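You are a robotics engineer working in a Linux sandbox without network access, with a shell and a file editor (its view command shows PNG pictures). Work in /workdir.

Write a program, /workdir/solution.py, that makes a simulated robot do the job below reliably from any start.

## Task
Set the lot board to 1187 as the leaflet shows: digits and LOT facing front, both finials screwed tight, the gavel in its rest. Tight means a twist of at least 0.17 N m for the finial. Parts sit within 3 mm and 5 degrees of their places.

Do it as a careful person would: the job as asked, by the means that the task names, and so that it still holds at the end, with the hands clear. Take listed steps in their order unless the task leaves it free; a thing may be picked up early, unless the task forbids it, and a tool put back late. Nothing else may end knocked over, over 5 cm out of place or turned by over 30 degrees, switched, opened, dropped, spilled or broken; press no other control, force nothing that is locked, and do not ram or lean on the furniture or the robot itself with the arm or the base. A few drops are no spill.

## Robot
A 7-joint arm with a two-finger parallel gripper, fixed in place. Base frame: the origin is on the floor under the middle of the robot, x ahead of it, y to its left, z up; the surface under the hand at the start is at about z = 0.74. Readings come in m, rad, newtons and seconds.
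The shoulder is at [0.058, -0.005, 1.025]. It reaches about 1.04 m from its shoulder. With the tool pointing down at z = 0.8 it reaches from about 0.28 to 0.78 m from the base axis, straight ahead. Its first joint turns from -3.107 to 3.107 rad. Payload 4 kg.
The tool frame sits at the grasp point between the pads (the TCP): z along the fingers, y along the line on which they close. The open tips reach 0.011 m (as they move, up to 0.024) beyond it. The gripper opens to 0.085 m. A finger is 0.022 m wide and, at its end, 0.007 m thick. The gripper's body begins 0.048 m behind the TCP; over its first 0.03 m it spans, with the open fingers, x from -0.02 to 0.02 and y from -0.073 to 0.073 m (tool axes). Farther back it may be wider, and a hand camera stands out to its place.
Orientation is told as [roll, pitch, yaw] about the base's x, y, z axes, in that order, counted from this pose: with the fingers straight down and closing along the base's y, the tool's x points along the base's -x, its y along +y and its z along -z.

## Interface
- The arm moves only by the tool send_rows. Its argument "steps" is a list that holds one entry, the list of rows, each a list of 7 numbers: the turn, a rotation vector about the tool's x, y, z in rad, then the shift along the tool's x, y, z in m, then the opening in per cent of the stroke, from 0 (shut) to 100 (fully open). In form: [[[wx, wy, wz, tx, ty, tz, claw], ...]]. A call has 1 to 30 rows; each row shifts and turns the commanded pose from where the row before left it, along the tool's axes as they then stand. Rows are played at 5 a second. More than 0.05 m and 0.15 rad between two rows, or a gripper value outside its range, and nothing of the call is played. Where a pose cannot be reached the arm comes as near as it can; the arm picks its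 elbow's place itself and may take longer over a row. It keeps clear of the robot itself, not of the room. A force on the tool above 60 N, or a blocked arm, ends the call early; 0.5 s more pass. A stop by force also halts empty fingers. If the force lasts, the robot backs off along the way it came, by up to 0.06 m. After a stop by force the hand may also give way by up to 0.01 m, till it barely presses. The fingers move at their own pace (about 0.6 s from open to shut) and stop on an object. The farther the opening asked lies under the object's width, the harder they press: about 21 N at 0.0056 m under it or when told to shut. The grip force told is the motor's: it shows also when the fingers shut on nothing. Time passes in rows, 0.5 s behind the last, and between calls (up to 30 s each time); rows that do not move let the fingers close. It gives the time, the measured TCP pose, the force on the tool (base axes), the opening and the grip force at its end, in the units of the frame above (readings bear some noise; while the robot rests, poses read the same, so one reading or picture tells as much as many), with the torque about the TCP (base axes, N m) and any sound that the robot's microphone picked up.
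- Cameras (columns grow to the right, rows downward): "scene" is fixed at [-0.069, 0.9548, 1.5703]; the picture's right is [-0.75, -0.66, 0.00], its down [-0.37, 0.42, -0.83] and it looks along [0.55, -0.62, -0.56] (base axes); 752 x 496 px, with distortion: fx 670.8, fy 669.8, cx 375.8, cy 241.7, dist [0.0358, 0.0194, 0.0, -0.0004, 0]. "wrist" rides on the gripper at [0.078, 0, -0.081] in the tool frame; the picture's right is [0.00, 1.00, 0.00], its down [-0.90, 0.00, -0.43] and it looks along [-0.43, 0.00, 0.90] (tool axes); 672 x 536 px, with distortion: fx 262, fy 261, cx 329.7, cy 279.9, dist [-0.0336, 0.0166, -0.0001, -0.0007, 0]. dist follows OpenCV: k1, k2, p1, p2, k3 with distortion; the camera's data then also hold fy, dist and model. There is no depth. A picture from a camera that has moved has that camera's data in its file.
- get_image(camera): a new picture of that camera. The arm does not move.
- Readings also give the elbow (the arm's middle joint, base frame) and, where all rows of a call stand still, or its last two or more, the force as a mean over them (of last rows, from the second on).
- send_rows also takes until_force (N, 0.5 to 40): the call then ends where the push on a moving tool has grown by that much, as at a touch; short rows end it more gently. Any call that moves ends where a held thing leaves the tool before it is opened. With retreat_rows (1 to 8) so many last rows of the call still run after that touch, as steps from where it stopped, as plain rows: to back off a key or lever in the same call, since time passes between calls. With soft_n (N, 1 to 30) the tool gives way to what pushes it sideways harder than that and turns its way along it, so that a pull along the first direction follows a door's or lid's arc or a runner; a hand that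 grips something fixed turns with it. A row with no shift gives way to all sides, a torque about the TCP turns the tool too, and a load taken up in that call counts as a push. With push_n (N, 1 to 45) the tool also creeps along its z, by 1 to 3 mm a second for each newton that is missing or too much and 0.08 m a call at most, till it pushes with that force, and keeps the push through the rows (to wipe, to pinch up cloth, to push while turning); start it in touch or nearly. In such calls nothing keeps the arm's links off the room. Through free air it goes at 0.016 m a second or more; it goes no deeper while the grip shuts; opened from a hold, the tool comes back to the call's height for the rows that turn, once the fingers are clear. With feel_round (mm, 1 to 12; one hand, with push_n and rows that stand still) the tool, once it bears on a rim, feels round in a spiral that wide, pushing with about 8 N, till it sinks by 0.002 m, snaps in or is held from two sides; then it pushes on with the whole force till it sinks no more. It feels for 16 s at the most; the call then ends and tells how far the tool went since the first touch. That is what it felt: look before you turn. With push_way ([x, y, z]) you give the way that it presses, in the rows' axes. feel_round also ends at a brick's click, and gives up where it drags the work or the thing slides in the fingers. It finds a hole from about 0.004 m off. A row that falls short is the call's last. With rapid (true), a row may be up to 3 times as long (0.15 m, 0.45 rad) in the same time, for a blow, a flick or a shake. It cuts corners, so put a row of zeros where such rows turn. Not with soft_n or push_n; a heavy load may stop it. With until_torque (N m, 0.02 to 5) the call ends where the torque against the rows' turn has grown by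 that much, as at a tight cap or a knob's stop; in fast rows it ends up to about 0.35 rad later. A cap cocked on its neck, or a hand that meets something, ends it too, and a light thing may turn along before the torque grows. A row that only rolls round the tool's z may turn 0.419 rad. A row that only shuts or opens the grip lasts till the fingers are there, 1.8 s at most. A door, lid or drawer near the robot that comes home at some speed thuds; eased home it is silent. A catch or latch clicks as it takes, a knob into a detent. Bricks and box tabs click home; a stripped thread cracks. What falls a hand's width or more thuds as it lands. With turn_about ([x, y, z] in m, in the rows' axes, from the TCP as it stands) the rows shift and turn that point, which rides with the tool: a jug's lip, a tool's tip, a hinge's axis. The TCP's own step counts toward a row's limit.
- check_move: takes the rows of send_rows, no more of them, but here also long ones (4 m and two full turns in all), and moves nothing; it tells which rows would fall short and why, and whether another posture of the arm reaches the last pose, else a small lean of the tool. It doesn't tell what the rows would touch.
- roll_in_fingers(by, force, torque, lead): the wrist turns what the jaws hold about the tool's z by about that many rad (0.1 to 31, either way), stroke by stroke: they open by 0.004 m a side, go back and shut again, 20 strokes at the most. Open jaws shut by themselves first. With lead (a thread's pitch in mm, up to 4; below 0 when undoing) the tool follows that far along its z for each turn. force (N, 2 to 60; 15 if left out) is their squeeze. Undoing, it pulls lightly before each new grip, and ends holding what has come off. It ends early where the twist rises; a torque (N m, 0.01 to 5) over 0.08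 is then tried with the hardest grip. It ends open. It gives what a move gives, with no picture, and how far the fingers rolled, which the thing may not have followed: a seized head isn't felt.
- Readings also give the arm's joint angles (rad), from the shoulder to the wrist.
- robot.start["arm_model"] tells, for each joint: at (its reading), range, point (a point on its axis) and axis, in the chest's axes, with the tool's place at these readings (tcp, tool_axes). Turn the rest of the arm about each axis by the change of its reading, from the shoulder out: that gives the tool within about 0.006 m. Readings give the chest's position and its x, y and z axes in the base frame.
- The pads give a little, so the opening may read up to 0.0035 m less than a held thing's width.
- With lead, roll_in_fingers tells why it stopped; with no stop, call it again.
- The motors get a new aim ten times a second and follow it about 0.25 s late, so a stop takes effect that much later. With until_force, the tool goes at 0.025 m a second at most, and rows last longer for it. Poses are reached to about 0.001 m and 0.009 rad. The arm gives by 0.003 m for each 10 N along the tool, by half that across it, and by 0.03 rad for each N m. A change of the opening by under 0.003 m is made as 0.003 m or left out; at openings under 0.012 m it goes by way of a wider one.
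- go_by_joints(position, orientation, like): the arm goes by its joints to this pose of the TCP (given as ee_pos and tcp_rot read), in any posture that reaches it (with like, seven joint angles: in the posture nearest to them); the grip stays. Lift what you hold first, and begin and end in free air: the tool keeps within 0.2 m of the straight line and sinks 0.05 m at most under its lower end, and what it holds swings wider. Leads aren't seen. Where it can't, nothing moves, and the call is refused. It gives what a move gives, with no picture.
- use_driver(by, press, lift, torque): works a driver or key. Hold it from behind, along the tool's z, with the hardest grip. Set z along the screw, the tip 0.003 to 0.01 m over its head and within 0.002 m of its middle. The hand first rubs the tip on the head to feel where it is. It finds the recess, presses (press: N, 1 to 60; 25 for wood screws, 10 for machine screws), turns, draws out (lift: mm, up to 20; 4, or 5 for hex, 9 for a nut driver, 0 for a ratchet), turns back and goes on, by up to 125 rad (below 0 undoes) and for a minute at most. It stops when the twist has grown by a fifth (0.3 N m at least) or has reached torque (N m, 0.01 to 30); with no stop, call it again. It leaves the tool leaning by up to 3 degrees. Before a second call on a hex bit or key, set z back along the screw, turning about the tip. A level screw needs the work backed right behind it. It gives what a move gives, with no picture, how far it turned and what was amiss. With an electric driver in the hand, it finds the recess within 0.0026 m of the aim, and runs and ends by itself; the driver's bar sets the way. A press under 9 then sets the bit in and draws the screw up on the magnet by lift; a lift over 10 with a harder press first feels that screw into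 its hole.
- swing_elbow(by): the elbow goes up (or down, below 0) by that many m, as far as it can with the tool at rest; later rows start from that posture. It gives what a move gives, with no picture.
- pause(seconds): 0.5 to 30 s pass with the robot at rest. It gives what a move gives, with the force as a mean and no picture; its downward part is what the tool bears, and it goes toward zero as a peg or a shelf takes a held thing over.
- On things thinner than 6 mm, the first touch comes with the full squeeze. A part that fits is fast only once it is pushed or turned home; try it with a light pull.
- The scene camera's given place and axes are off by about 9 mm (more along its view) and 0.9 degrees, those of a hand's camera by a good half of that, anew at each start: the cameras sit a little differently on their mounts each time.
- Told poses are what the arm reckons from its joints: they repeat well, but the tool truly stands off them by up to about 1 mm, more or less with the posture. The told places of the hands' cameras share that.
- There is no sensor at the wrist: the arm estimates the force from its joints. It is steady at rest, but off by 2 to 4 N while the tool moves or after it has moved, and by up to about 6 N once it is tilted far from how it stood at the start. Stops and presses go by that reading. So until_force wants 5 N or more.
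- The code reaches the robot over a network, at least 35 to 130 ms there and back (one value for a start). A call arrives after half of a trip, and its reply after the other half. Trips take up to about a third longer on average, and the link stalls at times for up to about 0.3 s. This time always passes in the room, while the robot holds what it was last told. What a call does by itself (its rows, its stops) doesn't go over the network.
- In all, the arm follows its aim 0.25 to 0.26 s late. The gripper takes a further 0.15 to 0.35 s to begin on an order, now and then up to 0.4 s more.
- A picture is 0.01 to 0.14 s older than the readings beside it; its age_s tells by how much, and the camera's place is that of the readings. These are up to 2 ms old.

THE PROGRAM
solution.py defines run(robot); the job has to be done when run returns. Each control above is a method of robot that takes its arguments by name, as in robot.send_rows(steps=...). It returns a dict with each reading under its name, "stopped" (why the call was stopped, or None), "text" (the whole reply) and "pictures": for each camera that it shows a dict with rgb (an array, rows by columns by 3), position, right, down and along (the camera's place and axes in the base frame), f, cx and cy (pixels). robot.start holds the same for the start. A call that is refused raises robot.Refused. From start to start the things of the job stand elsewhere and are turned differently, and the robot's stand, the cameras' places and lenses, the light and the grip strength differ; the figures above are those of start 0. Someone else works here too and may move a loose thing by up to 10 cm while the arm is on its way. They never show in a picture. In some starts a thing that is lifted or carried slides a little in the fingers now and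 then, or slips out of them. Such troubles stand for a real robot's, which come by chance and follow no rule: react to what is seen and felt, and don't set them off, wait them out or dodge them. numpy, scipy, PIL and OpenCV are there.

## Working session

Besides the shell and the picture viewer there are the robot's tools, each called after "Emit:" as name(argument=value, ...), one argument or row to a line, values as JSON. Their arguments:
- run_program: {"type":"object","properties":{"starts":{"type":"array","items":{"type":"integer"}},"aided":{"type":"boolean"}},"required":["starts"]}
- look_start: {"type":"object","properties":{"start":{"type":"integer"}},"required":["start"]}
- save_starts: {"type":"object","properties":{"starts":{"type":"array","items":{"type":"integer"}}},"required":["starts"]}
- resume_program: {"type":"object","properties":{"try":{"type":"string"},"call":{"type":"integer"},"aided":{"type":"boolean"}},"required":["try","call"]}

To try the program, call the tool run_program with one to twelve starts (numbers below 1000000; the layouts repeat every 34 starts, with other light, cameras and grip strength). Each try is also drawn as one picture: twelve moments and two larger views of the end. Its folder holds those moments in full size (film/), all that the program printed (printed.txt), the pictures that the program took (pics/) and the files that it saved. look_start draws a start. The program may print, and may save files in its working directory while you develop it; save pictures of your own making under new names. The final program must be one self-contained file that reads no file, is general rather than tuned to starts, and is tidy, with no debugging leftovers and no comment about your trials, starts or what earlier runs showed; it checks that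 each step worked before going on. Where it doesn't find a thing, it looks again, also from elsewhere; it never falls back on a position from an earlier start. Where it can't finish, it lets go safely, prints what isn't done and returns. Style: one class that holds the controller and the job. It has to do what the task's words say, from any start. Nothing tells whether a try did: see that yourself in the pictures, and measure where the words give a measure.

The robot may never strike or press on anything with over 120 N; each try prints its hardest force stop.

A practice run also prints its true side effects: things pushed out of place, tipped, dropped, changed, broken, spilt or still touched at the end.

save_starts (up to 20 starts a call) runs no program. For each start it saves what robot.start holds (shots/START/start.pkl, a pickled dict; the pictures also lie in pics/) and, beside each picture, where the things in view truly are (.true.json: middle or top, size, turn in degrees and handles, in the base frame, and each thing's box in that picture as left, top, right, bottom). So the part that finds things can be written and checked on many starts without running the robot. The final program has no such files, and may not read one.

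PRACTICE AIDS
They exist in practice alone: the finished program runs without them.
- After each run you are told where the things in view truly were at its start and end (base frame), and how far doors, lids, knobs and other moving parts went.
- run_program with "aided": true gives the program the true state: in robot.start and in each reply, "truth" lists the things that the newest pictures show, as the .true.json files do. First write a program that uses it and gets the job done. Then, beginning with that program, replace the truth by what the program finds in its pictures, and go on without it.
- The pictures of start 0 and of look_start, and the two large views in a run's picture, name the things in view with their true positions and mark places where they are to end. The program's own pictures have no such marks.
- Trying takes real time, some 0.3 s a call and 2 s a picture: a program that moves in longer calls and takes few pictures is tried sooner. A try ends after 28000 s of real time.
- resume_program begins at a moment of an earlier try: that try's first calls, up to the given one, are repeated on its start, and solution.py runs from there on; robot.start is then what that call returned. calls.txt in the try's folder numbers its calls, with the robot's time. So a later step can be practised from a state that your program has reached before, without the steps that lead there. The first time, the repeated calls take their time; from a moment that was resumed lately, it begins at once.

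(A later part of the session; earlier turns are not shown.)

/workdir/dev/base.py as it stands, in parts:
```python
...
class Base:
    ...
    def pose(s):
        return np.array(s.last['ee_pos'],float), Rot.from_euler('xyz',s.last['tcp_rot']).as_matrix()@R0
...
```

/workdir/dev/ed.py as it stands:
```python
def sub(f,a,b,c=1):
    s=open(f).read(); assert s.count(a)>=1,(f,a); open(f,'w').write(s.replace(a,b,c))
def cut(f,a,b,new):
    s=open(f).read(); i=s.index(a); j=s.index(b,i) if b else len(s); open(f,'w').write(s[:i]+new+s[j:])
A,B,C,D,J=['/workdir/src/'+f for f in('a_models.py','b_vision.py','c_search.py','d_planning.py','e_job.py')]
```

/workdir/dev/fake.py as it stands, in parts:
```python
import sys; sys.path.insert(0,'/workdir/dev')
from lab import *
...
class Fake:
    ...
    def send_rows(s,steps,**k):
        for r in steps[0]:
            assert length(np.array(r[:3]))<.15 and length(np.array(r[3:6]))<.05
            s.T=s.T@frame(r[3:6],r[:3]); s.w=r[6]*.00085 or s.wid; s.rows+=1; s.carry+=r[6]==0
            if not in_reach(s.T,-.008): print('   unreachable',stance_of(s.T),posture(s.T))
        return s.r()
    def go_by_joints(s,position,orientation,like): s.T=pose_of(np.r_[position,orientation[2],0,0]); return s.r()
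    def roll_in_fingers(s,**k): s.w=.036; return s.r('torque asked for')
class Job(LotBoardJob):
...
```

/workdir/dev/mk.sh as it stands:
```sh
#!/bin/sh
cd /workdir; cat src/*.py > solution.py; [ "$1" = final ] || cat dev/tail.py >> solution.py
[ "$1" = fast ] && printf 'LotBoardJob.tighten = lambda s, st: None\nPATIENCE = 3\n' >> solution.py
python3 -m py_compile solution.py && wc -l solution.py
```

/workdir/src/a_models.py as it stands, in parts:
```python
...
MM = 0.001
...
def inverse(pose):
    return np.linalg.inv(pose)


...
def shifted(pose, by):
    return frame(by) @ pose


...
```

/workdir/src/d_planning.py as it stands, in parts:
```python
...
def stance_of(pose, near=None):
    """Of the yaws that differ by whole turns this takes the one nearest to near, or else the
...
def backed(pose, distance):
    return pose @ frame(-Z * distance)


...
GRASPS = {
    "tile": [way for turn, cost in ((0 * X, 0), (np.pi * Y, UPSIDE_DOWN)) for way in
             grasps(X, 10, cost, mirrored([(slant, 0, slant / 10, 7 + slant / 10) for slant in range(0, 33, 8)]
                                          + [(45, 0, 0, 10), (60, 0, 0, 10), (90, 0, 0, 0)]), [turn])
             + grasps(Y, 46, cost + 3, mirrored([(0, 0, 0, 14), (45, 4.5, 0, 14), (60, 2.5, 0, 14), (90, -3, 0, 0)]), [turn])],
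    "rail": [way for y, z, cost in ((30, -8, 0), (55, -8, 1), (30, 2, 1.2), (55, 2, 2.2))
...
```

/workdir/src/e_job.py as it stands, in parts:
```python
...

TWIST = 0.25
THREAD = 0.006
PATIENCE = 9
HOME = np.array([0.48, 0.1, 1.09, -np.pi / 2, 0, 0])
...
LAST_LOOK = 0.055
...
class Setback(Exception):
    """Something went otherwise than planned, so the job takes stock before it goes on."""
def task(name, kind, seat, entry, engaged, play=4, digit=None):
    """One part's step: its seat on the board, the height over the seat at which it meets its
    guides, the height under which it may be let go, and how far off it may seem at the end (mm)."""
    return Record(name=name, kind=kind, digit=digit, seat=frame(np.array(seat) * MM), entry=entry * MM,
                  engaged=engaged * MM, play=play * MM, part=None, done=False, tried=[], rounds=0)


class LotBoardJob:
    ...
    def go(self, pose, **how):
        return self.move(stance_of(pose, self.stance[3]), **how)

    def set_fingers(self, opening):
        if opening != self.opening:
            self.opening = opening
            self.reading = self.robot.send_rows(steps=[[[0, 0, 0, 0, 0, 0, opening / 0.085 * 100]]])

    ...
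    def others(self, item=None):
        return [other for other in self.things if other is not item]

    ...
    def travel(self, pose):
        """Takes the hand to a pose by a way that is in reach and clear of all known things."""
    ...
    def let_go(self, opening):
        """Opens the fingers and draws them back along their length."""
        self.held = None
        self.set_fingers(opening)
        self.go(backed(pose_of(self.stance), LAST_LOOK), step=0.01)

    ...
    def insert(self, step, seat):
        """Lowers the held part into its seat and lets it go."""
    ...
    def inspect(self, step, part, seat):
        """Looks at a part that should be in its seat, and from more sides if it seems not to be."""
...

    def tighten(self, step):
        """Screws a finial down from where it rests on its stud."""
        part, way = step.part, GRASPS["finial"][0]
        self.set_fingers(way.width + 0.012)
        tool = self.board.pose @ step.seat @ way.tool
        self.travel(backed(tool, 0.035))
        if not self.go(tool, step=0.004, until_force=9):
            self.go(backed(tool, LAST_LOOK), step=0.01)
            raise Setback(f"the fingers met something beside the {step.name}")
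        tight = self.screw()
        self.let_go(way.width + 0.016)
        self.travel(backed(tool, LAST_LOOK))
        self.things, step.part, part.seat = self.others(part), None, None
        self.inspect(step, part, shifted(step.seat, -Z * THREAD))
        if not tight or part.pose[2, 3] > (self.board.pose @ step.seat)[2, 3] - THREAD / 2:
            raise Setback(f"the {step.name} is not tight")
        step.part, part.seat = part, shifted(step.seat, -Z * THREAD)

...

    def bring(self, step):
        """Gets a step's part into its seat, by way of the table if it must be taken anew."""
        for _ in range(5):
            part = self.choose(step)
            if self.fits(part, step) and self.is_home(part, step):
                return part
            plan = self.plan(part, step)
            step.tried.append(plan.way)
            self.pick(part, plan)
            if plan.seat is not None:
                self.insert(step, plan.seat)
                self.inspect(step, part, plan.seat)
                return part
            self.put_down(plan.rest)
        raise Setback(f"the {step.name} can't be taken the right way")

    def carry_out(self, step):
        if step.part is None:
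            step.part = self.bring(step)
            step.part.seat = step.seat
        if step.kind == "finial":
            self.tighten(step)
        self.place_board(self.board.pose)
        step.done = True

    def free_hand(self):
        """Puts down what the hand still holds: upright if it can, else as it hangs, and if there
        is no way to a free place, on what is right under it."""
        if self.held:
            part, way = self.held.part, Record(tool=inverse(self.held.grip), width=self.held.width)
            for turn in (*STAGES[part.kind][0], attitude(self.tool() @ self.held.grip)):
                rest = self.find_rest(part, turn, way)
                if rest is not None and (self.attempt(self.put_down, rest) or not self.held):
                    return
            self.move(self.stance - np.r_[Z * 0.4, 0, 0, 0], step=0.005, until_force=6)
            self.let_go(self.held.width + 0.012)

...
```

```bash
cd /workdir; cat > solution.py <<'E'
import numpy as np
def run(robot):
    known = ('time', 'ee_pos', 'ft_force', 'gripper_width', 'finger_force', 'joint', 'elbow', 'chest', 'truth', 'mean f', 'taken', 'pictures','moment','tcp_rot')
    r=robot.send_rows(steps=[[[0]*7]*5]); print('shut',r['moment'],r['gripper_width'],r['finger_force'])
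    for k in range(30):
        r=robot.send_rows(steps=[[[0,0,0.02,0,0,0,0],[0]*7,[0]*7]]); print(k,r['moment'][2],r['tcp_rot'][2],r['finger_force'],' | '.join(l for l in r['text'].split('\n') if not l.startswith(known)))
    r=robot.send_rows(steps=[[[0]*6+[50]]*4]); print('open',r['moment'])
E
```

```text
(no output)
```

Emit:
resume_program(
  try="015_start2",
  call=172,
)

```text
start 2: the program ran to its end; ended at 529 s after 32 calls; force stops 0; side effects: none; picture: runs/019_start2/film.png
truly, at the start (base frame, m): number one tile middle [0.45, 0.31, 0.783], turned -71.0 degrees; number one tile middle [0.676, 0.246, 0.783], turned -104.0 degrees; number eight tile middle [0.706, 0.366, 0.783], turned -104.0 degrees; number seven tile middle [0.43, 0.368, 0.783], turned -71.0 degrees; header rail middle [0.705, -0.203, 0.755], turned 97.0 degrees; gavel middle [0.418, -0.26, 0.753], turned -106.0 degrees; finial middle [0.591, -0.159, 0.756], turned -101.0 degrees; finial middle [0.563, -0.203, 0.756], turned -76.0 degrees; number four tile middle [0.471, 0.251, 0.783], turned -71.0 degrees; lot board middle [0.53, 0.05, 0.808], turned -90.0 degrees; tile holder middle [0.45, 0.31, 0.751], turned -71.0 degrees; number three tile middle [0.691, 0.306, 0.783], turned -104.0 degrees; tile holder middle [0.691, 0.306, 0.751], turned -104.0 degrees
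truly, at the end (base frame, m): number one tile middle [0.57, 0.128, 0.799], turned -90.0 degrees; number one tile middle [0.57, 0.076, 0.799], turned -90.0 degrees; number eight tile middle [0.57, 0.025, 0.799], turned -90.0 degrees; number seven tile middle [0.57, -0.027, 0.799], turned -89.0 degrees; header rail middle [0.569, 0.051, 0.85], turned -90.0 degrees; gavel middle [0.418, -0.26, 0.753], turned -106.0 degrees; finial middle [0.591, -0.159, 0.756], turned -101.0 degrees; finial middle [0.57, 0.172, 0.881], turned -101.0 degrees; number four tile middle [0.471, 0.251, 0.783], turned -71.0 degrees; lot board middle [0.53, 0.05, 0.808], turned -90.0 degrees; number three tile middle [0.691, 0.306, 0.783], turned -104.0 degrees; tile holder middle [0.691, 0.306, 0.751], turned -104.0 degrees; tile holder middle [0.45, 0.309, 0.751], turned -71.0 degrees; leaflet middle [0.867, 0.034, 0.873], turned -92.0 degrees
shut [-0.21, -0.11, -0.23] 0.0232 28.2
0 -0.06 1.688 27.6 
1 0.08 1.668 28.2 
2 0.11 1.649 27.6 
3 0.0 1.63 27.9 
4 -0.04 1.609 27.4 
5 -0.01 1.588 27.4 
6 -0.03 1.567 27.9 
7 0.02 1.547 28.4 
8 -0.01 1.527 27.5 
9 -0.15 1.507 27.9 
10 -0.09 1.484 28.1 
11 -0.07 1.465 28.0 
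12 -0.1 1.442 27.7 
13 0.01 1.426 27.7 
14 -0.02 1.401 27.7 
15 -0.08 1.384 28.1 
16 -0.04 1.36 27.8 
17 -0.1 1.344 27.8 
18 -0.12 1.318 28.2 
19 -0.1 1.302 27.3 
20 -0.17 1.281 28.1 
21 -0.17 1.262 28.2 
22 -0.17 1.243 27.7 
23 -0.2 1.22 27.7 
24 -0.22 1.199 28.1 
25 -0.24 1.176 28.4 
26 -0.25 1.157 27.4 
27 -0.33 1.138 27.6 
28 -0.26 1.121 28.0 
29 -0.13 1.099 27.5 
open [0.1, -0.03, -0.16]
```

```bash
cd /workdir; grep -E "inspect finial" runs/015_start2/log.txt | cut -c1-200; for d in runs/015_*; do echo $d $(grep -m1 "picked" $d/log.txt | awk '{print $4}') $(grep "torque asked" $d/log.txt | sed -E 's/.*(#[0-9]+) roll_in_fingers fingers rolled: ([0-9.]+) \| strokes: ([0-9]+).*/\1:\2:\3/'); done
cat > solution.py <<'E'
import numpy as np
def run(robot):
    def yaw():
        t=robot.get_image(camera='wrist')['truth']; r=robot.start['ee_pos']
        u=min([u for u in t if u['name']=='finial'],key=lambda u:np.linalg.norm(np.array(u['centre'])-r)); return u['yaw']
    print('yaw',yaw())
    for rep in range(3):
        r=robot.send_rows(steps=[[[0]*7]*5]); m=r['moment'][2]; f=r['finger_force']
        r=robot.send_rows(steps=[[[0,0,0.03,0,0,0,0]]*10]); print('twist',f,m,r['moment'][2],'crack' in r['text'],yaw())
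        r=robot.send_rows(steps=[[[0]*6+[45]]*4+[[0,0,-.1,0,0,0,45]]*3])
    r=robot.send_rows(steps=[[[0]*7]*5]); print(r['moment'][2])
    for k in range(16):
        r=robot.send_rows(steps=[[[0,0,-0.02,0,0,0,0],[0]*7,[0]*7]]); print(k,r['moment'][2],yaw())
E
```

```text
      fit #167 inspect finial 0.93 [ 569.4  172.7  878.8    0.     0.1 -180. ] d [ 0.  -0.1  0.9 -0.   0.  -0. ] ERR [-0.6  0.7  0.8] yaw -74.0 tilt 0
      fit #176 inspect finial 0.80 [568.8 172.8 872.9  -0.1   0.    0. ] d [-0.  -0.   1.  -0.1  0.  -0. ] ERR [-1.2  0.9  0.9] yaw -98.0 tilt 0
      fit #198 inspect finial 0.71 [ 569.7  -71.3  878.6    0.    -0.  -179.9] d [ 0.  -0.   0.4  0.   0.   0. ] ERR [-0.3  0.7  0.6] yaw -71.0 tilt 0
      fit #207 inspect finial 0.60 [569.8 -71.1 872.5  -0.   -0.    0.1] d [-0.1  0.   0.2 -0.  -0.  -0. ] ERR [-0.3  0.9  0.5] yaw -89.0 tilt 0
runs/015_start11 43.5 #168:4.73:4 #204:4.259:4
runs/015_start12 35.8
runs/015_start13 37.3 #214:5.201:4 #268:4.52:5
runs/015_start14 41.0 #171:4.712:4 #205:5.201:4
runs/015_start15 43.9 #259:5.166:4 #315:4.259:4
runs/015_start16 29.8 #192:5.655:4 #320:4.747:4
runs/015_start17 33.4 #212:5.323:4 #244:4.73:4
runs/015_start18 23.9 #214:5.986:4 #245:5.079:5
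runs/015_start2 27.1 #172:5.201:5 #203:5.62:6
runs/015_start5 38.7 #589:5.166:4 #620:4.259:4
runs/015_start7 39.8 #219:5.166:4 #251:4.712:4
runs/015_start9 33.0 #253:5.637:4 #388:5.463:4
```

Emit:
resume_program(
  try="015_start2",
  call=172,
  aided=true,
)

```text
start 2: the program ran to its end; ended at 533 s after 46 calls; force stops 0; side effects: lb finial is still touched; picture: runs/020_start2/film.png
truly, at the start (base frame, m): number one tile middle [0.45, 0.31, 0.783], turned -71.0 degrees; number one tile middle [0.676, 0.246, 0.783], turned -104.0 degrees; number eight tile middle [0.706, 0.366, 0.783], turned -104.0 degrees; number seven tile middle [0.43, 0.368, 0.783], turned -71.0 degrees; header rail middle [0.705, -0.203, 0.755], turned 97.0 degrees; gavel middle [0.418, -0.26, 0.753], turned -106.0 degrees; finial middle [0.591, -0.159, 0.756], turned -101.0 degrees; finial middle [0.563, -0.203, 0.756], turned -76.0 degrees; number four tile middle [0.471, 0.251, 0.783], turned -71.0 degrees; lot board middle [0.53, 0.05, 0.808], turned -90.0 degrees; tile holder middle [0.45, 0.31, 0.751], turned -71.0 degrees; number three tile middle [0.691, 0.306, 0.783], turned -104.0 degrees; tile holder middle [0.691, 0.306, 0.751], turned -104.0 degrees
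truly, at the end (base frame, m): number one tile middle [0.57, 0.128, 0.799], turned -90.0 degrees; number one tile middle [0.57, 0.076, 0.799], turned -90.0 degrees; number eight tile middle [0.57, 0.025, 0.799], turned -90.0 degrees; number seven tile middle [0.57, -0.027, 0.799], turned -89.0 degrees; header rail middle [0.569, 0.051, 0.85], turned -90.0 degrees; gavel middle [0.418, -0.26, 0.753], turned -106.0 degrees; finial middle [0.591, -0.159, 0.756], turned -101.0 degrees; finial middle [0.569, 0.172, 0.881], turned -86.0 degrees; number four tile middle [0.471, 0.251, 0.783], turned -71.0 degrees; lot board middle [0.53, 0.05, 0.808], turned -90.0 degrees; number three tile middle [0.691, 0.306, 0.783], turned -104.0 degrees; tile holder middle [0.691, 0.306, 0.751], turned -104.0 degrees; tile holder middle [0.45, 0.309, 0.751], turned -71.0 degrees; leaflet middle [0.867, 0.034, 0.873], turned -92.0 degrees
yaw -98.0
twist 28.0 -0.23 -0.05 False -99.0
twist 27.9 -0.09 -0.02 False -99.0
twist 27.4 -0.13 -0.03 False -99.0
-0.1
0 -0.28 -99.0
1 -0.34 -99.0
2 -0.35 -99.0
3 -0.42 -99.0
4 -0.41 -98.0
5 -0.32 -97.0
6 -0.3 -96.0
7 -0.37 -95.0
8 -0.32 -94.0
9 -0.3 -93.0
10 -0.24 -92.0
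11 -0.25 -91.0
12 -0.19 -90.0
13 -0.17 -88.0
14 -0.18 -87.0
15 -0.21 -86.0
```

```bash
cd /workdir; cat > solution.py <<'E'
import numpy as np
def run(robot):
    known = ('time', 'ee_pos', 'ft_force', 'gripper_width', 'finger_force', 'joint', 'elbow', 'chest', 'truth', 'mean f', 'taken', 'pictures','moment','tcp_rot')
    def yaw():
        t=robot.get_image(camera='wrist')['truth']; r=robot.start['ee_pos']
        u=min([u for u in t if u['name']=='finial'],key=lambda u:np.linalg.norm(np.array(u['centre'])-r)); return u['yaw']
    print('yaw',yaw())
    for f,t in ((60,0.25),(60,0.3),(60,0.36),(60,0.43),(60,0.5),(60,0.6),(60,0.8),(60,1.0)):
        r=robot.roll_in_fingers(by=2,lead=1.0,torque=t,force=f)
        print(t,' | '.join(l for l in r['text'].split('\n') if not l.startswith(known)),yaw())
        if 'crack' in r['text']: break
E
```

```text
(no output)
```

Emit:
resume_program(
  try="015_start2",
  call=172,
  aided=true,
)

```text
start 2: the program ran to its end; ended at 672 s after 17 calls; force stops 0; side effects: none; picture: runs/021_start2/film.png
truly, at the start (base frame, m): number one tile middle [0.45, 0.31, 0.783], turned -71.0 degrees; number one tile middle [0.676, 0.246, 0.783], turned -104.0 degrees; number eight tile middle [0.706, 0.366, 0.783], turned -104.0 degrees; number seven tile middle [0.43, 0.368, 0.783], turned -71.0 degrees; header rail middle [0.705, -0.203, 0.755], turned 97.0 degrees; gavel middle [0.418, -0.26, 0.753], turned -106.0 degrees; finial middle [0.591, -0.159, 0.756], turned -101.0 degrees; finial middle [0.563, -0.203, 0.756], turned -76.0 degrees; number four tile middle [0.471, 0.251, 0.783], turned -71.0 degrees; lot board middle [0.53, 0.05, 0.808], turned -90.0 degrees; tile holder middle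 [0.45, 0.31, 0.751], turned -71.0 degrees; number three tile middle [0.691, 0.306, 0.783], turned -104.0 degrees; tile holder middle [0.691, 0.306, 0.751], turned -104.0 degrees
truly, at the end (base frame, m): number one tile middle [0.57, 0.128, 0.799], turned -90.0 degrees; number one tile middle [0.57, 0.076, 0.799], turned -90.0 degrees; number eight tile middle [0.57, 0.025, 0.799], turned -90.0 degrees; number seven tile middle [0.57, -0.027, 0.799], turned -89.0 degrees; header rail middle [0.569, 0.051, 0.85], turned -90.0 degrees; gavel middle [0.418, -0.26, 0.753], turned -106.0 degrees; finial middle [0.591, -0.159, 0.756], turned -101.0 degrees; finial middle [0.569, 0.173, 0.881], turned -101.0 degrees; number four tile middle [0.471, 0.251, 0.783], turned -71.0 degrees; lot board middle [0.53, 0.051, 0.808], turned -90.0 degrees; number three tile middle [0.691, 0.306, 0.783], turned -104.0 degrees; tile holder middle [0.691, 0.306, 0.751], turned -104.0 degrees; tile holder middle [0.45, 0.309, 0.751], turned -71.0 degrees; leaflet middle [0.867, 0.034, 0.873], turned -92.0 degrees
yaw -98.0
0.25 fingers rolled: 0.017 | strokes: 2 | stopped: the twist at the wrist rose to the torque asked for -98.0
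0.3 fingers rolled: 2.007 | strokes: 4 -99.0
0.36 fingers rolled: 2.007 | strokes: 3 -99.0
0.43 fingers rolled: 2.007 | strokes: 3 -100.0
0.5 fingers rolled: 2.007 | strokes: 3 -100.0
0.6 fingers rolled: 2.007 | strokes: 3 -101.0
0.8 fingers rolled: 2.007 | strokes: 2 -101.0
1.0 fingers rolled: 2.007 | strokes: 2 -101.0
```

```bash
cd /workdir; for d in runs/014_*; do echo $d $(grep -m1 "picked" $d/log.txt | awk '{print $4}'); done; sed -i 's/for f,t in ((60,0.25).*/for f,t in ((60,0.2),(60,0.25),(60,0.3),(60,0.36),(60,0.43),(60,0.5),(60,0.6),(60,0.8),(60,1.0)):/' solution.py
```

```text
runs/014_start0 21.0
runs/014_start1 20.6
runs/014_start10 24.3
runs/014_start19 39.6
runs/014_start21 24.7
runs/014_start22 22.3
runs/014_start28 26.1
runs/014_start4 23.7
runs/014_start6 26.7
runs/014_start8 34.6
```

Emit:
resume_program(
  try="015_start11",
  call=168,
  aided=true,
)

```text
start 11: the program ran to its end; ended at 644 s after 19 calls; force stops 0; side effects: none; picture: runs/022_start11/film.png
truly, at the start (base frame, m): number one tile middle [0.431, 0.358, 0.783], turned -76.0 degrees; number one tile middle [0.626, 0.253, 0.783], turned -82.0 degrees; number eight tile middle [0.609, 0.376, 0.783], turned -82.0 degrees; number seven tile middle [0.416, 0.418, 0.783], turned -76.0 degrees; header rail middle [0.59, -0.28, 0.755], turned -90.0 degrees; gavel middle [0.397, -0.245, 0.753], turned -88.0 degrees; finial middle [0.668, -0.119, 0.756], turned -123.0 degrees; finial middle [0.777, -0.209, 0.756], turned -126.0 degrees; number four tile middle [0.446, 0.297, 0.783], turned -76.0 degrees; tile holder middle [0.431, 0.358, 0.751], turned -76.0 degrees; number three tile middle [0.617, 0.314, 0.783], turned -82.0 degrees; tile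 holder middle [0.617, 0.314, 0.751], turned -82.0 degrees; thumb nut middle [0.475, 0.652, 0.746], turned -90.0 degrees
truly, at the end (base frame, m): number one tile middle [0.57, 0.129, 0.799], turned -90.0 degrees; number one tile middle [0.57, 0.077, 0.799], turned -91.0 degrees; number eight tile middle [0.57, 0.024, 0.799], turned -90.0 degrees; number seven tile middle [0.57, -0.027, 0.799], turned -90.0 degrees; header rail middle [0.57, 0.051, 0.85], turned -90.0 degrees; gavel middle [0.397, -0.245, 0.753], turned -88.0 degrees; finial middle [0.57, 0.172, 0.881], turned -160.0 degrees; number three tile middle [0.617, 0.314, 0.783], turned -82.0 degrees; lot board middle [0.53, 0.05, 0.808], turned -90.0 degrees; number four tile middle [0.446, 0.297, 0.783], turned -76.0 degrees; tile holder middle [0.617, 0.314, 0.751], turned -82.0 degrees; leaflet middle [0.812, 0.15, 0.873], turned -78.0 degrees; tile holder middle [0.431, 0.358, 0.751], turned -76.0 degrees
yaw -144.0
0.2 fingers rolled: 0.0 | strokes: 2 | stopped: the twist at the wrist rose to the torque asked for -144.0
0.25 fingers rolled: 0.035 | strokes: 2 | stopped: the twist at the wrist rose to the torque asked for -145.0
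0.3 fingers rolled: 0.017 | strokes: 2 | stopped: the twist at the wrist rose to the torque asked for -148.0
0.36 fingers rolled: 0.035 | strokes: 2 | stopped: the twist at the wrist rose to the torque asked for -152.0
0.43 fingers rolled: 0.017 | strokes: 2 | stopped: the twist at the wrist rose to the torque asked for -154.0
0.5 fingers rolled: 2.007 | strokes: 4 -157.0
0.6 fingers rolled: 2.007 | strokes: 5 -158.0
0.8 fingers rolled: 2.007 | strokes: 3 -159.0
1.0 fingers rolled: 2.007 | strokes: 3 -160.0
```

```bash
cd /workdir; cat > /tmp/e.py <<'E'
import sys; sys.path.insert(0,'/workdir/dev')
from ed import *
sub(J,'''TWIST = 0.25
THREAD = 0.006
''','''TWIST, LEAST_TWIST = 0.25, 0.185
THREAD, PITCH = 0.006, 0.001
''')
sub(J,'play=play * MM, part=None, done=False','play=play * MM, done=False')
cut(J,'    def tighten(self','    def bring(self','''    def tighten(self, step, part):
        """Screws a finial down from where it sits on its stud."""
        def height():
            return part.pose[2, 3] - (self.board.pose @ seat)[2, 3]

        way, seat = GRASPS["finial"][0], shifted(step.seat, -Z * THREAD)
        left = np.clip(height(), 0, THREAD)
        tool = shifted(self.board.pose @ seat, Z * left) @ way.tool
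        self.set_fingers(way.width + 0.012)
        self.travel(backed(tool, 0.035))
        if not self.go(tool, step=0.004, until_force=9):
            self.go(backed(tool, LAST_LOOK), step=0.01)
            raise Setback(f"the fingers met something beside the {step.name}")
        tight = self.screw(2 * np.pi * (left / PITCH + 0.7))
        self.let_go(way.width + 0.016)
        self.travel(backed(tool, LAST_LOOK))
        self.things = self.others(part)
        self.inspect(step, part, seat)
        if not tight or height() > THREAD / 2:
            raise Setback(f"the {step.name} is not tight")

    def screw(self, angle):
        """Runs a finial down with a light grip and pulls it tight; tells whether it took the twist.
        Fingers too weak for the full twist slip round it, and then it has to bear the least one."""
        for _ in range(6):
            if angle > 1:
                if self.roll(min(angle, 20), 15, TWIST):
                    return True
                angle = 0 if self.reading["stopped"] else angle - self.reading["fingers rolled"]
        return self.roll(4, 60, TWIST) or self.roll(1, 60, LEAST_TWIST)

    def roll(self, angle, grip, twist):
        self.reading = self.robot.roll_in_fingers(by=float(angle), force=grip, torque=twist, lead=PITCH / MM)
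        self.stance, self.opening = stance_of(self.tool()), self.reading["gripper_width"]
        return "torque asked for" in self.reading["text"]

''')
cut(J,'    def carry_out(self','    def free_hand(self','''    def carry_out(self, step):
        part = self.bring(step)
        if step.kind == "finial":
            self.tighten(step, part)
        part.seat, step.done = inverse(self.board.pose) @ part.pose, True

''')
sub('/workdir/dev/mk.sh','lambda s, st: None','lambda s, st, p: None')
sub('/workdir/dev/fake.py',"s.w=.036; return s.r('torque asked for')","s.w=.036; return s.r('torque asked for')")
E
python3 /tmp/e.py; dev/mk.sh; python3 dev/fake.py 0 1 3 20 23
```

```text
1556 solution.py
0 t0>0 t8>8 t24>24 t0>0 r0>0 f0>0 f0>0 g14>13 rows 881 carry 390 5s
1 t0>0 t0>0 t16>15 t0>0 r0>0 f0>0 f34>43R f0>0 g14>13 rows 1015 carry 420 6s
3 t0>0 t0>0 t0>0 t0>0 r0>0 f24>24 f0>0 g14>13 rows 907 carry 387 5s
20 t0>0 t0>0 t7>8 t0>0 r0>0 f0>0 f0>0 g14>13 rows 883 carry 400 4s (no leaflet)
23 t0>0 t0>0 t0>0 t0>0 r0>0 f11>55R f0>0 f0>58R f0>0 g3>3R g14>13 rows 1127 carry 507 9s (no leaflet)
```

Emit:
run_program(
  starts=[0,1,3,20,23,24,25,26,27,29,30,31],
  aided=true,
)

```text
start 0: the program ran to its end; ended at 753 s after 236 calls; force stops 0; side effects: none; picture: runs/023_start0/film.png
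truly, at the start (base frame, m): number one tile middle [0.542, 0.421, 0.783], turned -97.0 degrees; number one tile middle [0.664, 0.376, 0.783], turned -88.0 degrees; number eight tile middle [0.659, 0.499, 0.783], turned -88.0 degrees; number seven tile middle [0.549, 0.482, 0.783], turned -97.0 degrees; header rail middle [0.746, -0.05, 0.755], turned -87.0 degrees; gavel middle [0.492, -0.179, 0.753], turned -88.0 degrees; finial middle [0.683, -0.019, 0.756], turned -76.0 degrees; finial middle [0.667, -0.108, 0.756], turned -105.0 degrees; lot board middle [0.58, 0.15, 0.808], turned -90.0 degrees; number four tile middle [0.534, 0.359, 0.783], turned -97.0 degrees; tile holder middle [0.542, 0.421, 0.751], turned -97.0 degrees
truly, at the end (base frame, m): number one tile middle [0.62, 0.228, 0.799], turned -90.0 degrees; number one tile middle [0.62, 0.176, 0.799], turned -90.0 degrees; number eight tile middle [0.62, 0.124, 0.799], turned -91.0 degrees; number seven tile middle [0.62, 0.072, 0.799], turned -90.0 degrees; header rail middle [0.619, 0.15, 0.85], turned -90.0 degrees; gavel middle [0.551, 0.145, 0.781], turned -90.0 degrees; finial middle [0.62, 0.028, 0.881], turned -98.0 degrees; finial middle [0.62, 0.272, 0.881], turned -127.0 degrees; lot board middle [0.58, 0.15, 0.808], turned -90.0 degrees; number four tile middle [0.534, 0.359, 0.783], turned -97.0 degrees
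Done: tile 1 of 1187.
Done: tile 2 of 1187.
Done: tile 3 of 1187.
Done: tile 4 of 1187.
Done: header rail.
Done: left finial.
Done: right finial.
Done: gavel.

start 1: the program ran to its end; ended at 813 s after 263 calls; force stops 0; side effects: none; picture: runs/023_start1/film.png
truly, at the start (base frame, m): number one tile middle [0.397, 0.313, 0.783], turned -61.0 degrees; number one tile middle [0.708, 0.181, 0.783], turned -102.0 degrees; number eight tile middle [0.734, 0.302, 0.783], turned -102.0 degrees; number seven tile middle [0.367, 0.367, 0.783], turned -61.0 degrees; header rail middle [0.638, -0.252, 0.755], turned -84.0 degrees; gavel middle [0.474, -0.268, 0.753], turned -48.0 degrees; finial middle [0.75, -0.178, 0.752], turned 180.0 degrees; finial middle [0.725, -0.236, 0.756], turned -109.0 degrees; lot board middle [0.58, 0.05, 0.808], turned -90.0 degrees
truly, at the end (base frame, m): number one tile middle [0.62, 0.076, 0.799], turned -90.0 degrees; number one tile middle [0.62, 0.128, 0.799], turned -90.0 degrees; number eight tile middle [0.62, 0.025, 0.799], turned -91.0 degrees; number seven tile middle [0.62, -0.028, 0.799], turned -90.0 degrees; header rail middle [0.62, 0.051, 0.85], turned -90.0 degrees; gavel middle [0.551, 0.043, 0.781], turned -90.0 degrees; finial middle [0.62, 0.172, 0.881], turned 128.0 degrees; finial middle [0.62, -0.072, 0.881], turned -122.0 degrees; number four tile middle [0.427, 0.259, 0.783], turned -61.0 degrees; lot board middle [0.58, 0.05, 0.808], turned -90.0 degrees; tile holder middle [0.397, 0.313, 0.751], turned -61.0 degrees; number three tile middle [0.721, 0.241, 0.783], turned -102.0 degrees; tile holder middle [0.721, 0.241, 0.751], turned -102.0 degrees
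Done: tile 1 of 1187.
Done: tile 2 of 1187.
Done: tile 3 of 1187.
Done: tile 4 of 1187.
Done: header rail.
Done: left finial.
Done: right finial.
Done: gavel.

start 3: the program ran to its end; ended at 809 s after 263 calls; force stops 0; side effects: none; picture: runs/023_start3/film.png
truly, at the start (base frame, m): number one tile middle [0.405, 0.388, 0.783], turned -85.0 degrees; number one tile middle [0.643, 0.327, 0.783], turned -57.0 degrees; number eight tile middle [0.575, 0.43, 0.783], turned -57.0 degrees; number seven tile middle [0.4, 0.45, 0.783], turned -85.0 degrees; header rail middle [0.714, -0.146, 0.755], turned -87.0 degrees; gavel middle [0.488, -0.183, 0.753], turned -79.0 degrees; finial middle [0.631, 0.017, 0.756], turned -69.0 degrees; finial middle [0.658, -0.181, 0.756], turned -104.0 degrees; number four tile middle [0.41, 0.326, 0.783], turned -85.0 degrees; tile holder middle [0.405, 0.388, 0.751], turned -85.0 degrees; lot board middle [0.53, 0.1, 0.808], turned -90.0 degrees; number three tile middle [0.609, 0.378, 0.783], turned -57.0 degrees; tile holder middle [0.609, 0.378, 0.751], turned -57.0 degrees
truly, at the end (base frame, m): number one tile middle [0.57, 0.178, 0.799], turned -90.0 degrees; number one tile middle [0.57, 0.126, 0.799], turned -90.0 degrees; number eight tile middle [0.57, 0.074, 0.799], turned -90.0 degrees; number seven tile middle [0.57, 0.022, 0.799], turned -91.0 degrees; header rail middle [0.571, 0.1, 0.85], turned -90.0 degrees; gavel middle [0.502, 0.094, 0.781], turned -90.0 degrees; finial middle [0.57, 0.222, 0.881], turned -4.0 degrees; finial middle [0.57, -0.022, 0.881], turned -127.0 degrees; lot board middle [0.53, 0.1, 0.808], turned -90.0 degrees; number four tile middle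 [0.41, 0.326, 0.783], turned -85.0 degrees; number three tile middle [0.609, 0.378, 0.783], turned -57.0 degrees
Done: tile 1 of 1187.
Done: tile 2 of 1187.
Done: tile 3 of 1187.
Done: tile 4 of 1187.
Setback: the fingers met something beside the rail.
Done: header rail.
Done: left finial.
Done: right finial.
Done: gavel.

start 20: the program ran to its end; ended at 733 s after 232 calls; force stops 0; side effects: none; picture: runs/023_start20/film.png
truly, at the start (base frame, m): number one tile middle [0.421, 0.417, 0.783], turned -124.0 degrees; number one tile middle [0.581, 0.405, 0.783], turned -89.0 degrees; number eight tile middle [0.579, 0.529, 0.783], turned -89.0 degrees; number seven tile middle [0.456, 0.468, 0.783], turned -124.0 degrees; header rail middle [0.596, -0.157, 0.755], turned -88.0 degrees; gavel middle [0.526, -0.163, 0.753], turned -92.0 degrees; finial middle [0.691, -0.084, 0.756], turned -99.0 degrees; finial middle [0.655, -0.131, 0.756], turned -61.0 degrees; lot board middle [0.53, 0.15, 0.808], turned -90.0 degrees
truly, at the end (base frame, m): number one tile middle [0.57, 0.228, 0.799], turned -90.0 degrees; number one tile middle [0.571, 0.176, 0.799], turned -90.0 degrees; number eight tile middle [0.57, 0.124, 0.799], turned -90.0 degrees; number seven tile middle [0.57, 0.073, 0.799], turned -90.0 degrees; header rail middle [0.57, 0.151, 0.85], turned -90.0 degrees; gavel middle [0.501, 0.144, 0.781], turned -90.0 degrees; finial middle [0.57, 0.028, 0.881], turned -142.0 degrees; finial middle [0.57, 0.272, 0.881], turned -77.0 degrees; lot board middle [0.53, 0.15, 0.808], turned -90.0 degrees; leaflet middle [0.748, 0.209, 0.873], turned -84.0 degrees; number four tile middle [0.387, 0.365, 0.783], turned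 -124.0 degrees
Done: tile 1 of 1187.
Done: tile 2 of 1187.
Done: tile 3 of 1187.
Done: tile 4 of 1187.
Done: header rail.
Done: left finial.
Done: right finial.
Done: gavel.

start 23: the program ran to its end; ended at 909 s after 342 calls; force stops 0; side effects: none; picture: runs/023_start23/film.png
truly, at the start (base frame, m): number one tile middle [0.368, 0.378, 0.783], turned -103.0 degrees; number one tile middle [0.529, 0.311, 0.783], turned -119.0 degrees; number eight tile middle [0.589, 0.419, 0.783], turned -119.0 degrees; number seven tile middle [0.383, 0.438, 0.783], turned -103.0 degrees; header rail middle [0.573, -0.209, 0.755], turned -88.0 degrees; gavel middle [0.385, -0.218, 0.753], turned -104.0 degrees; finial middle [0.681, -0.119, 0.752], turned 104.0 degrees; finial middle [0.66, -0.255, 0.752], turned 59.0 degrees; number four tile middle [0.354, 0.318, 0.783], turned -103.0 degrees; tile holder middle [0.368, 0.378, 0.751], turned -103.0 degrees; number three tile middle [0.559, 0.365, 0.783], turned -119.0 degrees; lot board middle [0.53, 0.1, 0.808], turned -90.0 degrees; tile holder middle [0.559, 0.365, 0.751], turned -119.0 degrees
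truly, at the end (base frame, m): number one tile middle [0.57, 0.127, 0.799], turned -90.0 degrees; number one tile middle [0.57, 0.179, 0.799], turned -90.0 degrees; number eight tile middle [0.57, 0.075, 0.799], turned -91.0 degrees; number seven tile middle [0.57, 0.022, 0.799], turned -90.0 degrees; header rail middle [0.57, 0.1, 0.85], turned -90.0 degrees; gavel middle [0.502, 0.094, 0.781], turned -90.0 degrees; finial middle [0.57, 0.222, 0.881], turned -138.0 degrees; finial middle [0.57, -0.022, 0.881], turned 76.0 degrees; lot board middle [0.53, 0.1, 0.808], turned -90.0 degrees; number four tile middle [0.354, 0.318, 0.783], turned -103.0 degrees; number three tile middle [0.559, 0.365, 0.783], turned -119.0 degrees; tile holder middle [0.559, 0.365, 0.751], turned -119.0 degrees; leaflet middle [0.835, 0.144, 0.873], turned -83.0 degrees
Setback: the part slipped out of the fingers.
Done: tile 1 of 1187.
Done: tile 2 of 1187.
Done: tile 3 of 1187.
Done: tile 4 of 1187.
Done: header rail.
Done: left finial.
Done: right finial.
Done: gavel.

start 24: the program ran to its end; ended at 719 s after 234 calls; force stops 0; side effects: none; picture: runs/023_start24/film.png
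truly, at the start (base frame, m): number one tile middle [0.488, 0.328, 0.783], turned -74.0 degrees; number one tile middle [0.584, 0.253, 0.783], turned -91.0 degrees; number eight tile middle [0.586, 0.377, 0.783], turned -91.0 degrees; number seven tile middle [0.471, 0.388, 0.783], turned -74.0 degrees; header rail middle [0.579, -0.291, 0.755], turned -91.0 degrees; gavel middle [0.414, -0.267, 0.753], turned -94.0 degrees; finial middle [0.515, -0.189, 0.756], turned -115.0 degrees; finial middle [0.687, -0.21, 0.756], turned -65.0 degrees; lot board middle [0.53, 0.05, 0.808], turned -90.0 degrees; number four tile middle [0.506, 0.268, 0.783], turned -74.0 degrees; number three tile middle [0.585, 0.315, 0.783], turned -91.0 degrees; leaflet middle [0.778, 0.163, 0.873], turned -75.0 degrees; tile holder middle [0.488, 0.328, 0.751], turned -74.0 degrees; tile holder middle [0.585, 0.315, 0.751], turned -91.0 degrees
truly, at the end (base frame, m): number one tile middle [0.57, 0.128, 0.799], turned -90.0 degrees; number one tile middle [0.57, 0.076, 0.799], turned -90.0 degrees; number eight tile middle [0.57, 0.024, 0.799], turned -90.0 degrees; number seven tile middle [0.57, -0.028, 0.799], turned -90.0 degrees; header rail middle [0.57, 0.049, 0.85], turned -90.0 degrees; gavel middle [0.503, 0.044, 0.781], turned -90.0 degrees; finial middle [0.57, 0.172, 0.881], turned -143.0 degrees; finial middle [0.57, -0.072, 0.881], turned -91.0 degrees; lot board middle [0.53, 0.05, 0.808], turned -90.0 degrees; number four tile middle [0.506, 0.268, 0.783], turned -74.0 degrees; number three tile middle [0.585, 0.315, 0.783], turned -91.0 degrees; leaflet middle [0.778, 0.163, 0.873], turned -75.0 degrees; tile holder middle [0.488, 0.328, 0.751], turned -74.0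 degrees; tile holder middle [0.585, 0.315, 0.751], turned -91.0 degrees
Done: tile 1 of 1187.
Done: tile 2 of 1187.
Done: tile 3 of 1187.
Done: tile 4 of 1187.
Done: header rail.
Done: left finial.
Done: right finial.
Done: gavel.

start 25: the program ran to its end; ended at 794 s after 281 calls; force stops 0; side effects: none; picture: runs/023_start25/film.png
truly, at the start (base frame, m): number one tile middle [0.363, 0.294, 0.783], turned -78.0 degrees; number one tile middle [0.459, 0.28, 0.783], turned -104.0 degrees; number eight tile middle [0.489, 0.401, 0.783], turned -104.0 degrees; number seven tile middle [0.35, 0.354, 0.783], turned -78.0 degrees; header rail middle [0.593, -0.269, 0.755], turned -94.0 degrees; gavel middle [0.421, -0.284, 0.753], turned -123.0 degrees; finial middle [0.743, -0.109, 0.756], turned -64.0 degrees; finial middle [0.747, -0.192, 0.752], turned -139.0 degrees
truly, at the end (base frame, m): number one tile middle [0.57, 0.077, 0.799], turned -90.0 degrees; number one tile middle [0.57, 0.129, 0.799], turned -90.0 degrees; number eight tile middle [0.57, 0.025, 0.799], turned -90.0 degrees; number seven tile middle [0.57, -0.028, 0.799], turned -90.0 degrees; header rail middle [0.57, 0.051, 0.85], turned -90.0 degrees; gavel middle [0.501, 0.044, 0.781], turned -90.0 degrees; finial middle [0.57, 0.172, 0.881], turned -86.0 degrees; finial middle [0.57, -0.072, 0.881], turned -154.0 degrees; lot board middle [0.53, 0.05, 0.808], turned -90.0 degrees; number four tile middle [0.377, 0.233, 0.783], turned -77.0 degrees; number three tile middle [0.473, 0.341, 0.783], turned -104.0 degrees; tile holder middle [0.363, 0.294, 0.751], turned -77.0 degrees; tile holder middle [0.473, 0.341, 0.751], turned -104.0 degrees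; leaflet middle [0.819, 0.167, 0.873], turned -93.0 degrees
Done: tile 1 of 1187.
Done: tile 2 of 1187.
Done: tile 3 of 1187.
Done: tile 4 of 1187.
Done: header rail.
Done: left finial.
Done: right finial.
Done: gavel.

start 26: the program ran to its end; ended at 804 s after 263 calls; force stops 0; side effects: none; picture: runs/023_start26/film.png
truly, at the start (base frame, m): number one tile middle [0.467, 0.325, 0.783], turned -77.0 degrees; number one tile middle [0.676, 0.242, 0.783], turned -116.0 degrees; number eight tile middle [0.73, 0.353, 0.783], turned -116.0 degrees; number seven tile middle [0.453, 0.385, 0.783], turned -77.0 degrees; header rail middle [0.702, -0.197, 0.755], turned -90.0 degrees; gavel middle [0.447, -0.271, 0.753], turned -81.0 degrees; finial middle [0.552, -0.188, 0.752], turned -22.0 degrees; finial middle [0.637, -0.221, 0.756], turned -76.0 degrees; lot board middle [0.53, 0.05, 0.808], turned -90.0 degrees; leaflet middle [0.836, -0.076, 0.873], turned -92.0 degrees
truly, at the end (base frame, m): number one tile middle [0.57, 0.129, 0.799], turned -90.0 degrees; number one tile middle [0.57, 0.076, 0.799], turned -90.0 degrees; number eight tile middle [0.57, 0.025, 0.799], turned -90.0 degrees; number seven tile middle [0.571, -0.028, 0.799], turned -90.0 degrees; header rail middle [0.571, 0.051, 0.85], turned -90.0 degrees; gavel middle [0.502, 0.044, 0.781], turned -90.0 degrees; finial middle [0.57, 0.172, 0.881], turned 68.0 degrees; finial middle [0.57, -0.072, 0.881], turned -105.0 degrees; lot board middle [0.53, 0.05, 0.808], turned -90.0 degrees; number four tile middle [0.481, 0.264, 0.783], turned -78.0 degrees; tile holder middle [0.468, 0.325, 0.751], turned -78.0 degrees; number three tile middle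 [0.703, 0.298, 0.783], turned -116.0 degrees
Done: tile 1 of 1187.
Done: tile 2 of 1187.
Done: tile 3 of 1187.
Done: tile 4 of 1187.
Done: header rail.
Done: left finial.
Done: right finial.
Done: gavel.

start 27: the program ran to its end; ended at 761 s after 238 calls; force stops 0; side effects: none; picture: runs/023_start27/film.png
truly, at the start (base frame, m): number one tile middle [0.409, 0.269, 0.783], turned -101.0 degrees; number one tile middle [0.696, 0.265, 0.783], turned -81.0 degrees; number eight tile middle [0.675, 0.387, 0.783], turned -81.0 degrees; number seven tile middle [0.421, 0.33, 0.783], turned -101.0 degrees; header rail middle [0.635, -0.269, 0.755], turned -85.0 degrees; gavel middle [0.441, -0.264, 0.753], turned -124.0 degrees; finial middle [0.76, -0.123, 0.756], turned -58.0 degrees; finial middle [0.764, -0.183, 0.756], turned -59.0 degrees; lot board middle [0.58, 0.05, 0.808], turned -90.0 degrees; number four tile middle [0.398, 0.208, 0.783], turned -101.0 degrees
truly, at the end (base frame, m): number one tile middle [0.619, 0.129, 0.799], turned -90.0 degrees; number one tile middle [0.62, 0.077, 0.799], turned -90.0 degrees; number eight tile middle [0.619, 0.024, 0.799], turned -90.0 degrees; number seven tile middle [0.62, -0.028, 0.799], turned -90.0 degrees; header rail middle [0.62, 0.05, 0.85], turned -90.0 degrees; gavel middle [0.553, 0.044, 0.781], turned -90.0 degrees; finial middle [0.62, 0.172, 0.881], turned -77.0 degrees; finial middle [0.62, -0.072, 0.881], turned -110.0 degrees; number four tile middle [0.397, 0.209, 0.783], turned -101.0 degrees; lot board middle [0.58, 0.05, 0.808], turned -90.0 degrees; tile holder middle [0.409, 0.27, 0.751], turned -101.0 degrees; number three tile middle [0.685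, 0.326, 0.783], turned -81.0 degrees
Done: tile 1 of 1187.
Done: tile 2 of 1187.
Done: tile 3 of 1187.
Done: tile 4 of 1187.
Done: header rail.
Done: left finial.
Done: right finial.
Done: gavel.

start 29: the program ran to its end; ended at 798 s after 286 calls; force stops 0; side effects: none; picture: runs/023_start29/film.png
truly, at the start (base frame, m): number one tile middle [0.373, 0.218, 0.783], turned -116.0 degrees; number one tile middle [0.567, 0.281, 0.783], turned -93.0 degrees; number eight tile middle [0.573, 0.405, 0.783], turned -93.0 degrees; number seven tile middle [0.401, 0.274, 0.783], turned -116.0 degrees; header rail middle [0.709, -0.14, 0.755], turned 92.0 degrees; gavel middle [0.404, -0.221, 0.753], turned -88.0 degrees; finial middle [0.597, -0.16, 0.752], turned -83.0 degrees; finial middle [0.769, -0.203, 0.756], turned -123.0 degrees; lot board middle [0.53, 0.05, 0.808], turned -90.0 degrees; number four tile middle [0.346, 0.162, 0.783], turned -116.0 degrees
truly, at the end (base frame, m): number one tile middle [0.57, 0.128, 0.799], turned -90.0 degrees; number one tile middle [0.57, 0.077, 0.799], turned -90.0 degrees; number eight tile middle [0.57, 0.025, 0.799], turned -90.0 degrees; number seven tile middle [0.57, -0.028, 0.799], turned -90.0 degrees; header rail middle [0.57, 0.051, 0.85], turned -90.0 degrees; gavel middle [0.501, 0.044, 0.781], turned -90.0 degrees; finial middle [0.57, 0.172, 0.881], turned -180.0 degrees; finial middle [0.57, -0.072, 0.881], turned -52.0 degrees; number four tile middle [0.346, 0.162, 0.783], turned -116.0 degrees; lot board middle [0.53, 0.05, 0.808], turned -90.0 degrees; tile holder middle [0.373, 0.218, 0.751], turned -116.0 degrees; number three tile middle [0.57, 0.343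, 0.783], turned -93.0 degrees; tile holder middle [0.57, 0.343, 0.751], turned -93.0 degrees
Done: tile 1 of 1187.
Done: tile 2 of 1187.
Done: tile 3 of 1187.
Done: tile 4 of 1187.
Done: header rail.
Done: left finial.
Done: right finial.
Done: gavel.

start 30: the program ran to its end; ended at 782 s after 256 calls; force stops 0; side effects: none; picture: runs/023_start30/film.png
truly, at the start (base frame, m): number one tile middle [0.459, 0.299, 0.783], turned -85.0 degrees; number one tile middle [0.649, 0.283, 0.783], turned -81.0 degrees; number eight tile middle [0.63, 0.406, 0.783], turned -81.0 degrees; number seven tile middle [0.454, 0.361, 0.783], turned -85.0 degrees; header rail middle [0.63, -0.265, 0.755], turned -90.0 degrees; gavel middle [0.518, -0.264, 0.753], turned -115.0 degrees; finial middle [0.696, -0.119, 0.756], turned -108.0 degrees; finial middle [0.711, -0.209, 0.752], turned -64.0 degrees; lot board middle [0.58, 0.05, 0.808], turned -90.0 degrees
truly, at the end (base frame, m): number one tile middle [0.62, 0.129, 0.799], turned -90.0 degrees; number one tile middle [0.62, 0.076, 0.799], turned -90.0 degrees; number eight tile middle [0.62, 0.025, 0.799], turned -90.0 degrees; number seven tile middle [0.62, -0.027, 0.799], turned -90.0 degrees; header rail middle [0.62, 0.051, 0.85], turned -90.0 degrees; gavel middle [0.551, 0.044, 0.781], turned -90.0 degrees; finial middle [0.62, 0.172, 0.881], turned -134.0 degrees; finial middle [0.62, -0.072, 0.881], turned -112.0 degrees; number four tile middle [0.465, 0.237, 0.783], turned -85.0 degrees; lot board middle [0.58, 0.05, 0.808], turned -90.0 degrees; tile holder middle [0.459, 0.299, 0.751], turned -85.0 degrees; number three tile middle [0.639, 0.345, 0.783], turned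 -81.0 degrees; tile holder middle [0.639, 0.345, 0.751], turned -81.0 degrees
Done: tile 1 of 1187.
Done: tile 2 of 1187.
Done: tile 3 of 1187.
Done: tile 4 of 1187.
Done: header rail.
Done: left finial.
Done: right finial.
Done: gavel.

start 31: the program ran to its end; ended at 975 s after 357 calls; force stops 0; side effects: none; picture: runs/023_start31/film.png
truly, at the start (base frame, m): number one tile middle [0.477, 0.29, 0.783], turned -109.0 degrees; number one tile middle [0.718, 0.305, 0.783], turned -130.0 degrees; number eight tile middle [0.798, 0.401, 0.783], turned -130.0 degrees; number seven tile middle [0.497, 0.349, 0.783], turned -109.0 degrees; header rail middle [0.672, -0.201, 0.755], turned -91.0 degrees; gavel middle [0.517, -0.189, 0.753], turned -117.0 degrees; finial middle [0.74, -0.062, 0.752], turned -76.0 degrees; finial middle [0.735, -0.192, 0.756], turned -97.0 degrees; lot board middle [0.63, 0.1, 0.808], turned -90.0 degrees; number four tile middle [0.456, 0.232, 0.783], turned -109.0 degrees
truly, at the end (base frame, m): number one tile middle [0.67, 0.178, 0.799], turned -89.0 degrees; number one tile middle [0.67, 0.126, 0.799], turned -90.0 degrees; number eight tile middle [0.67, 0.074, 0.799], turned -90.0 degrees; number seven tile middle [0.67, 0.022, 0.799], turned -90.0 degrees; header rail middle [0.67, 0.101, 0.85], turned -90.0 degrees; gavel middle [0.601, 0.094, 0.781], turned -90.0 degrees; finial middle [0.67, 0.222, 0.881], turned -115.0 degrees; finial middle [0.67, -0.022, 0.881], turned -119.0 degrees; number four tile middle [0.456, 0.232, 0.783], turned -109.0 degrees; lot board middle [0.63, 0.1, 0.808], turned -90.0 degrees; tile holder middle [0.477, 0.29, 0.751], turned -109.0 degrees
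Done: tile 1 of 1187.
Done: tile 2 of 1187.
Setback: the tile is not where it was.
Done: tile 3 of 1187.
Done: tile 4 of 1187.
Done: header rail.
Setback: the finial is not where it was.
Done: left finial.
Done: right finial.
Setback: the part slipped out of the fingers.
Done: gavel.
```

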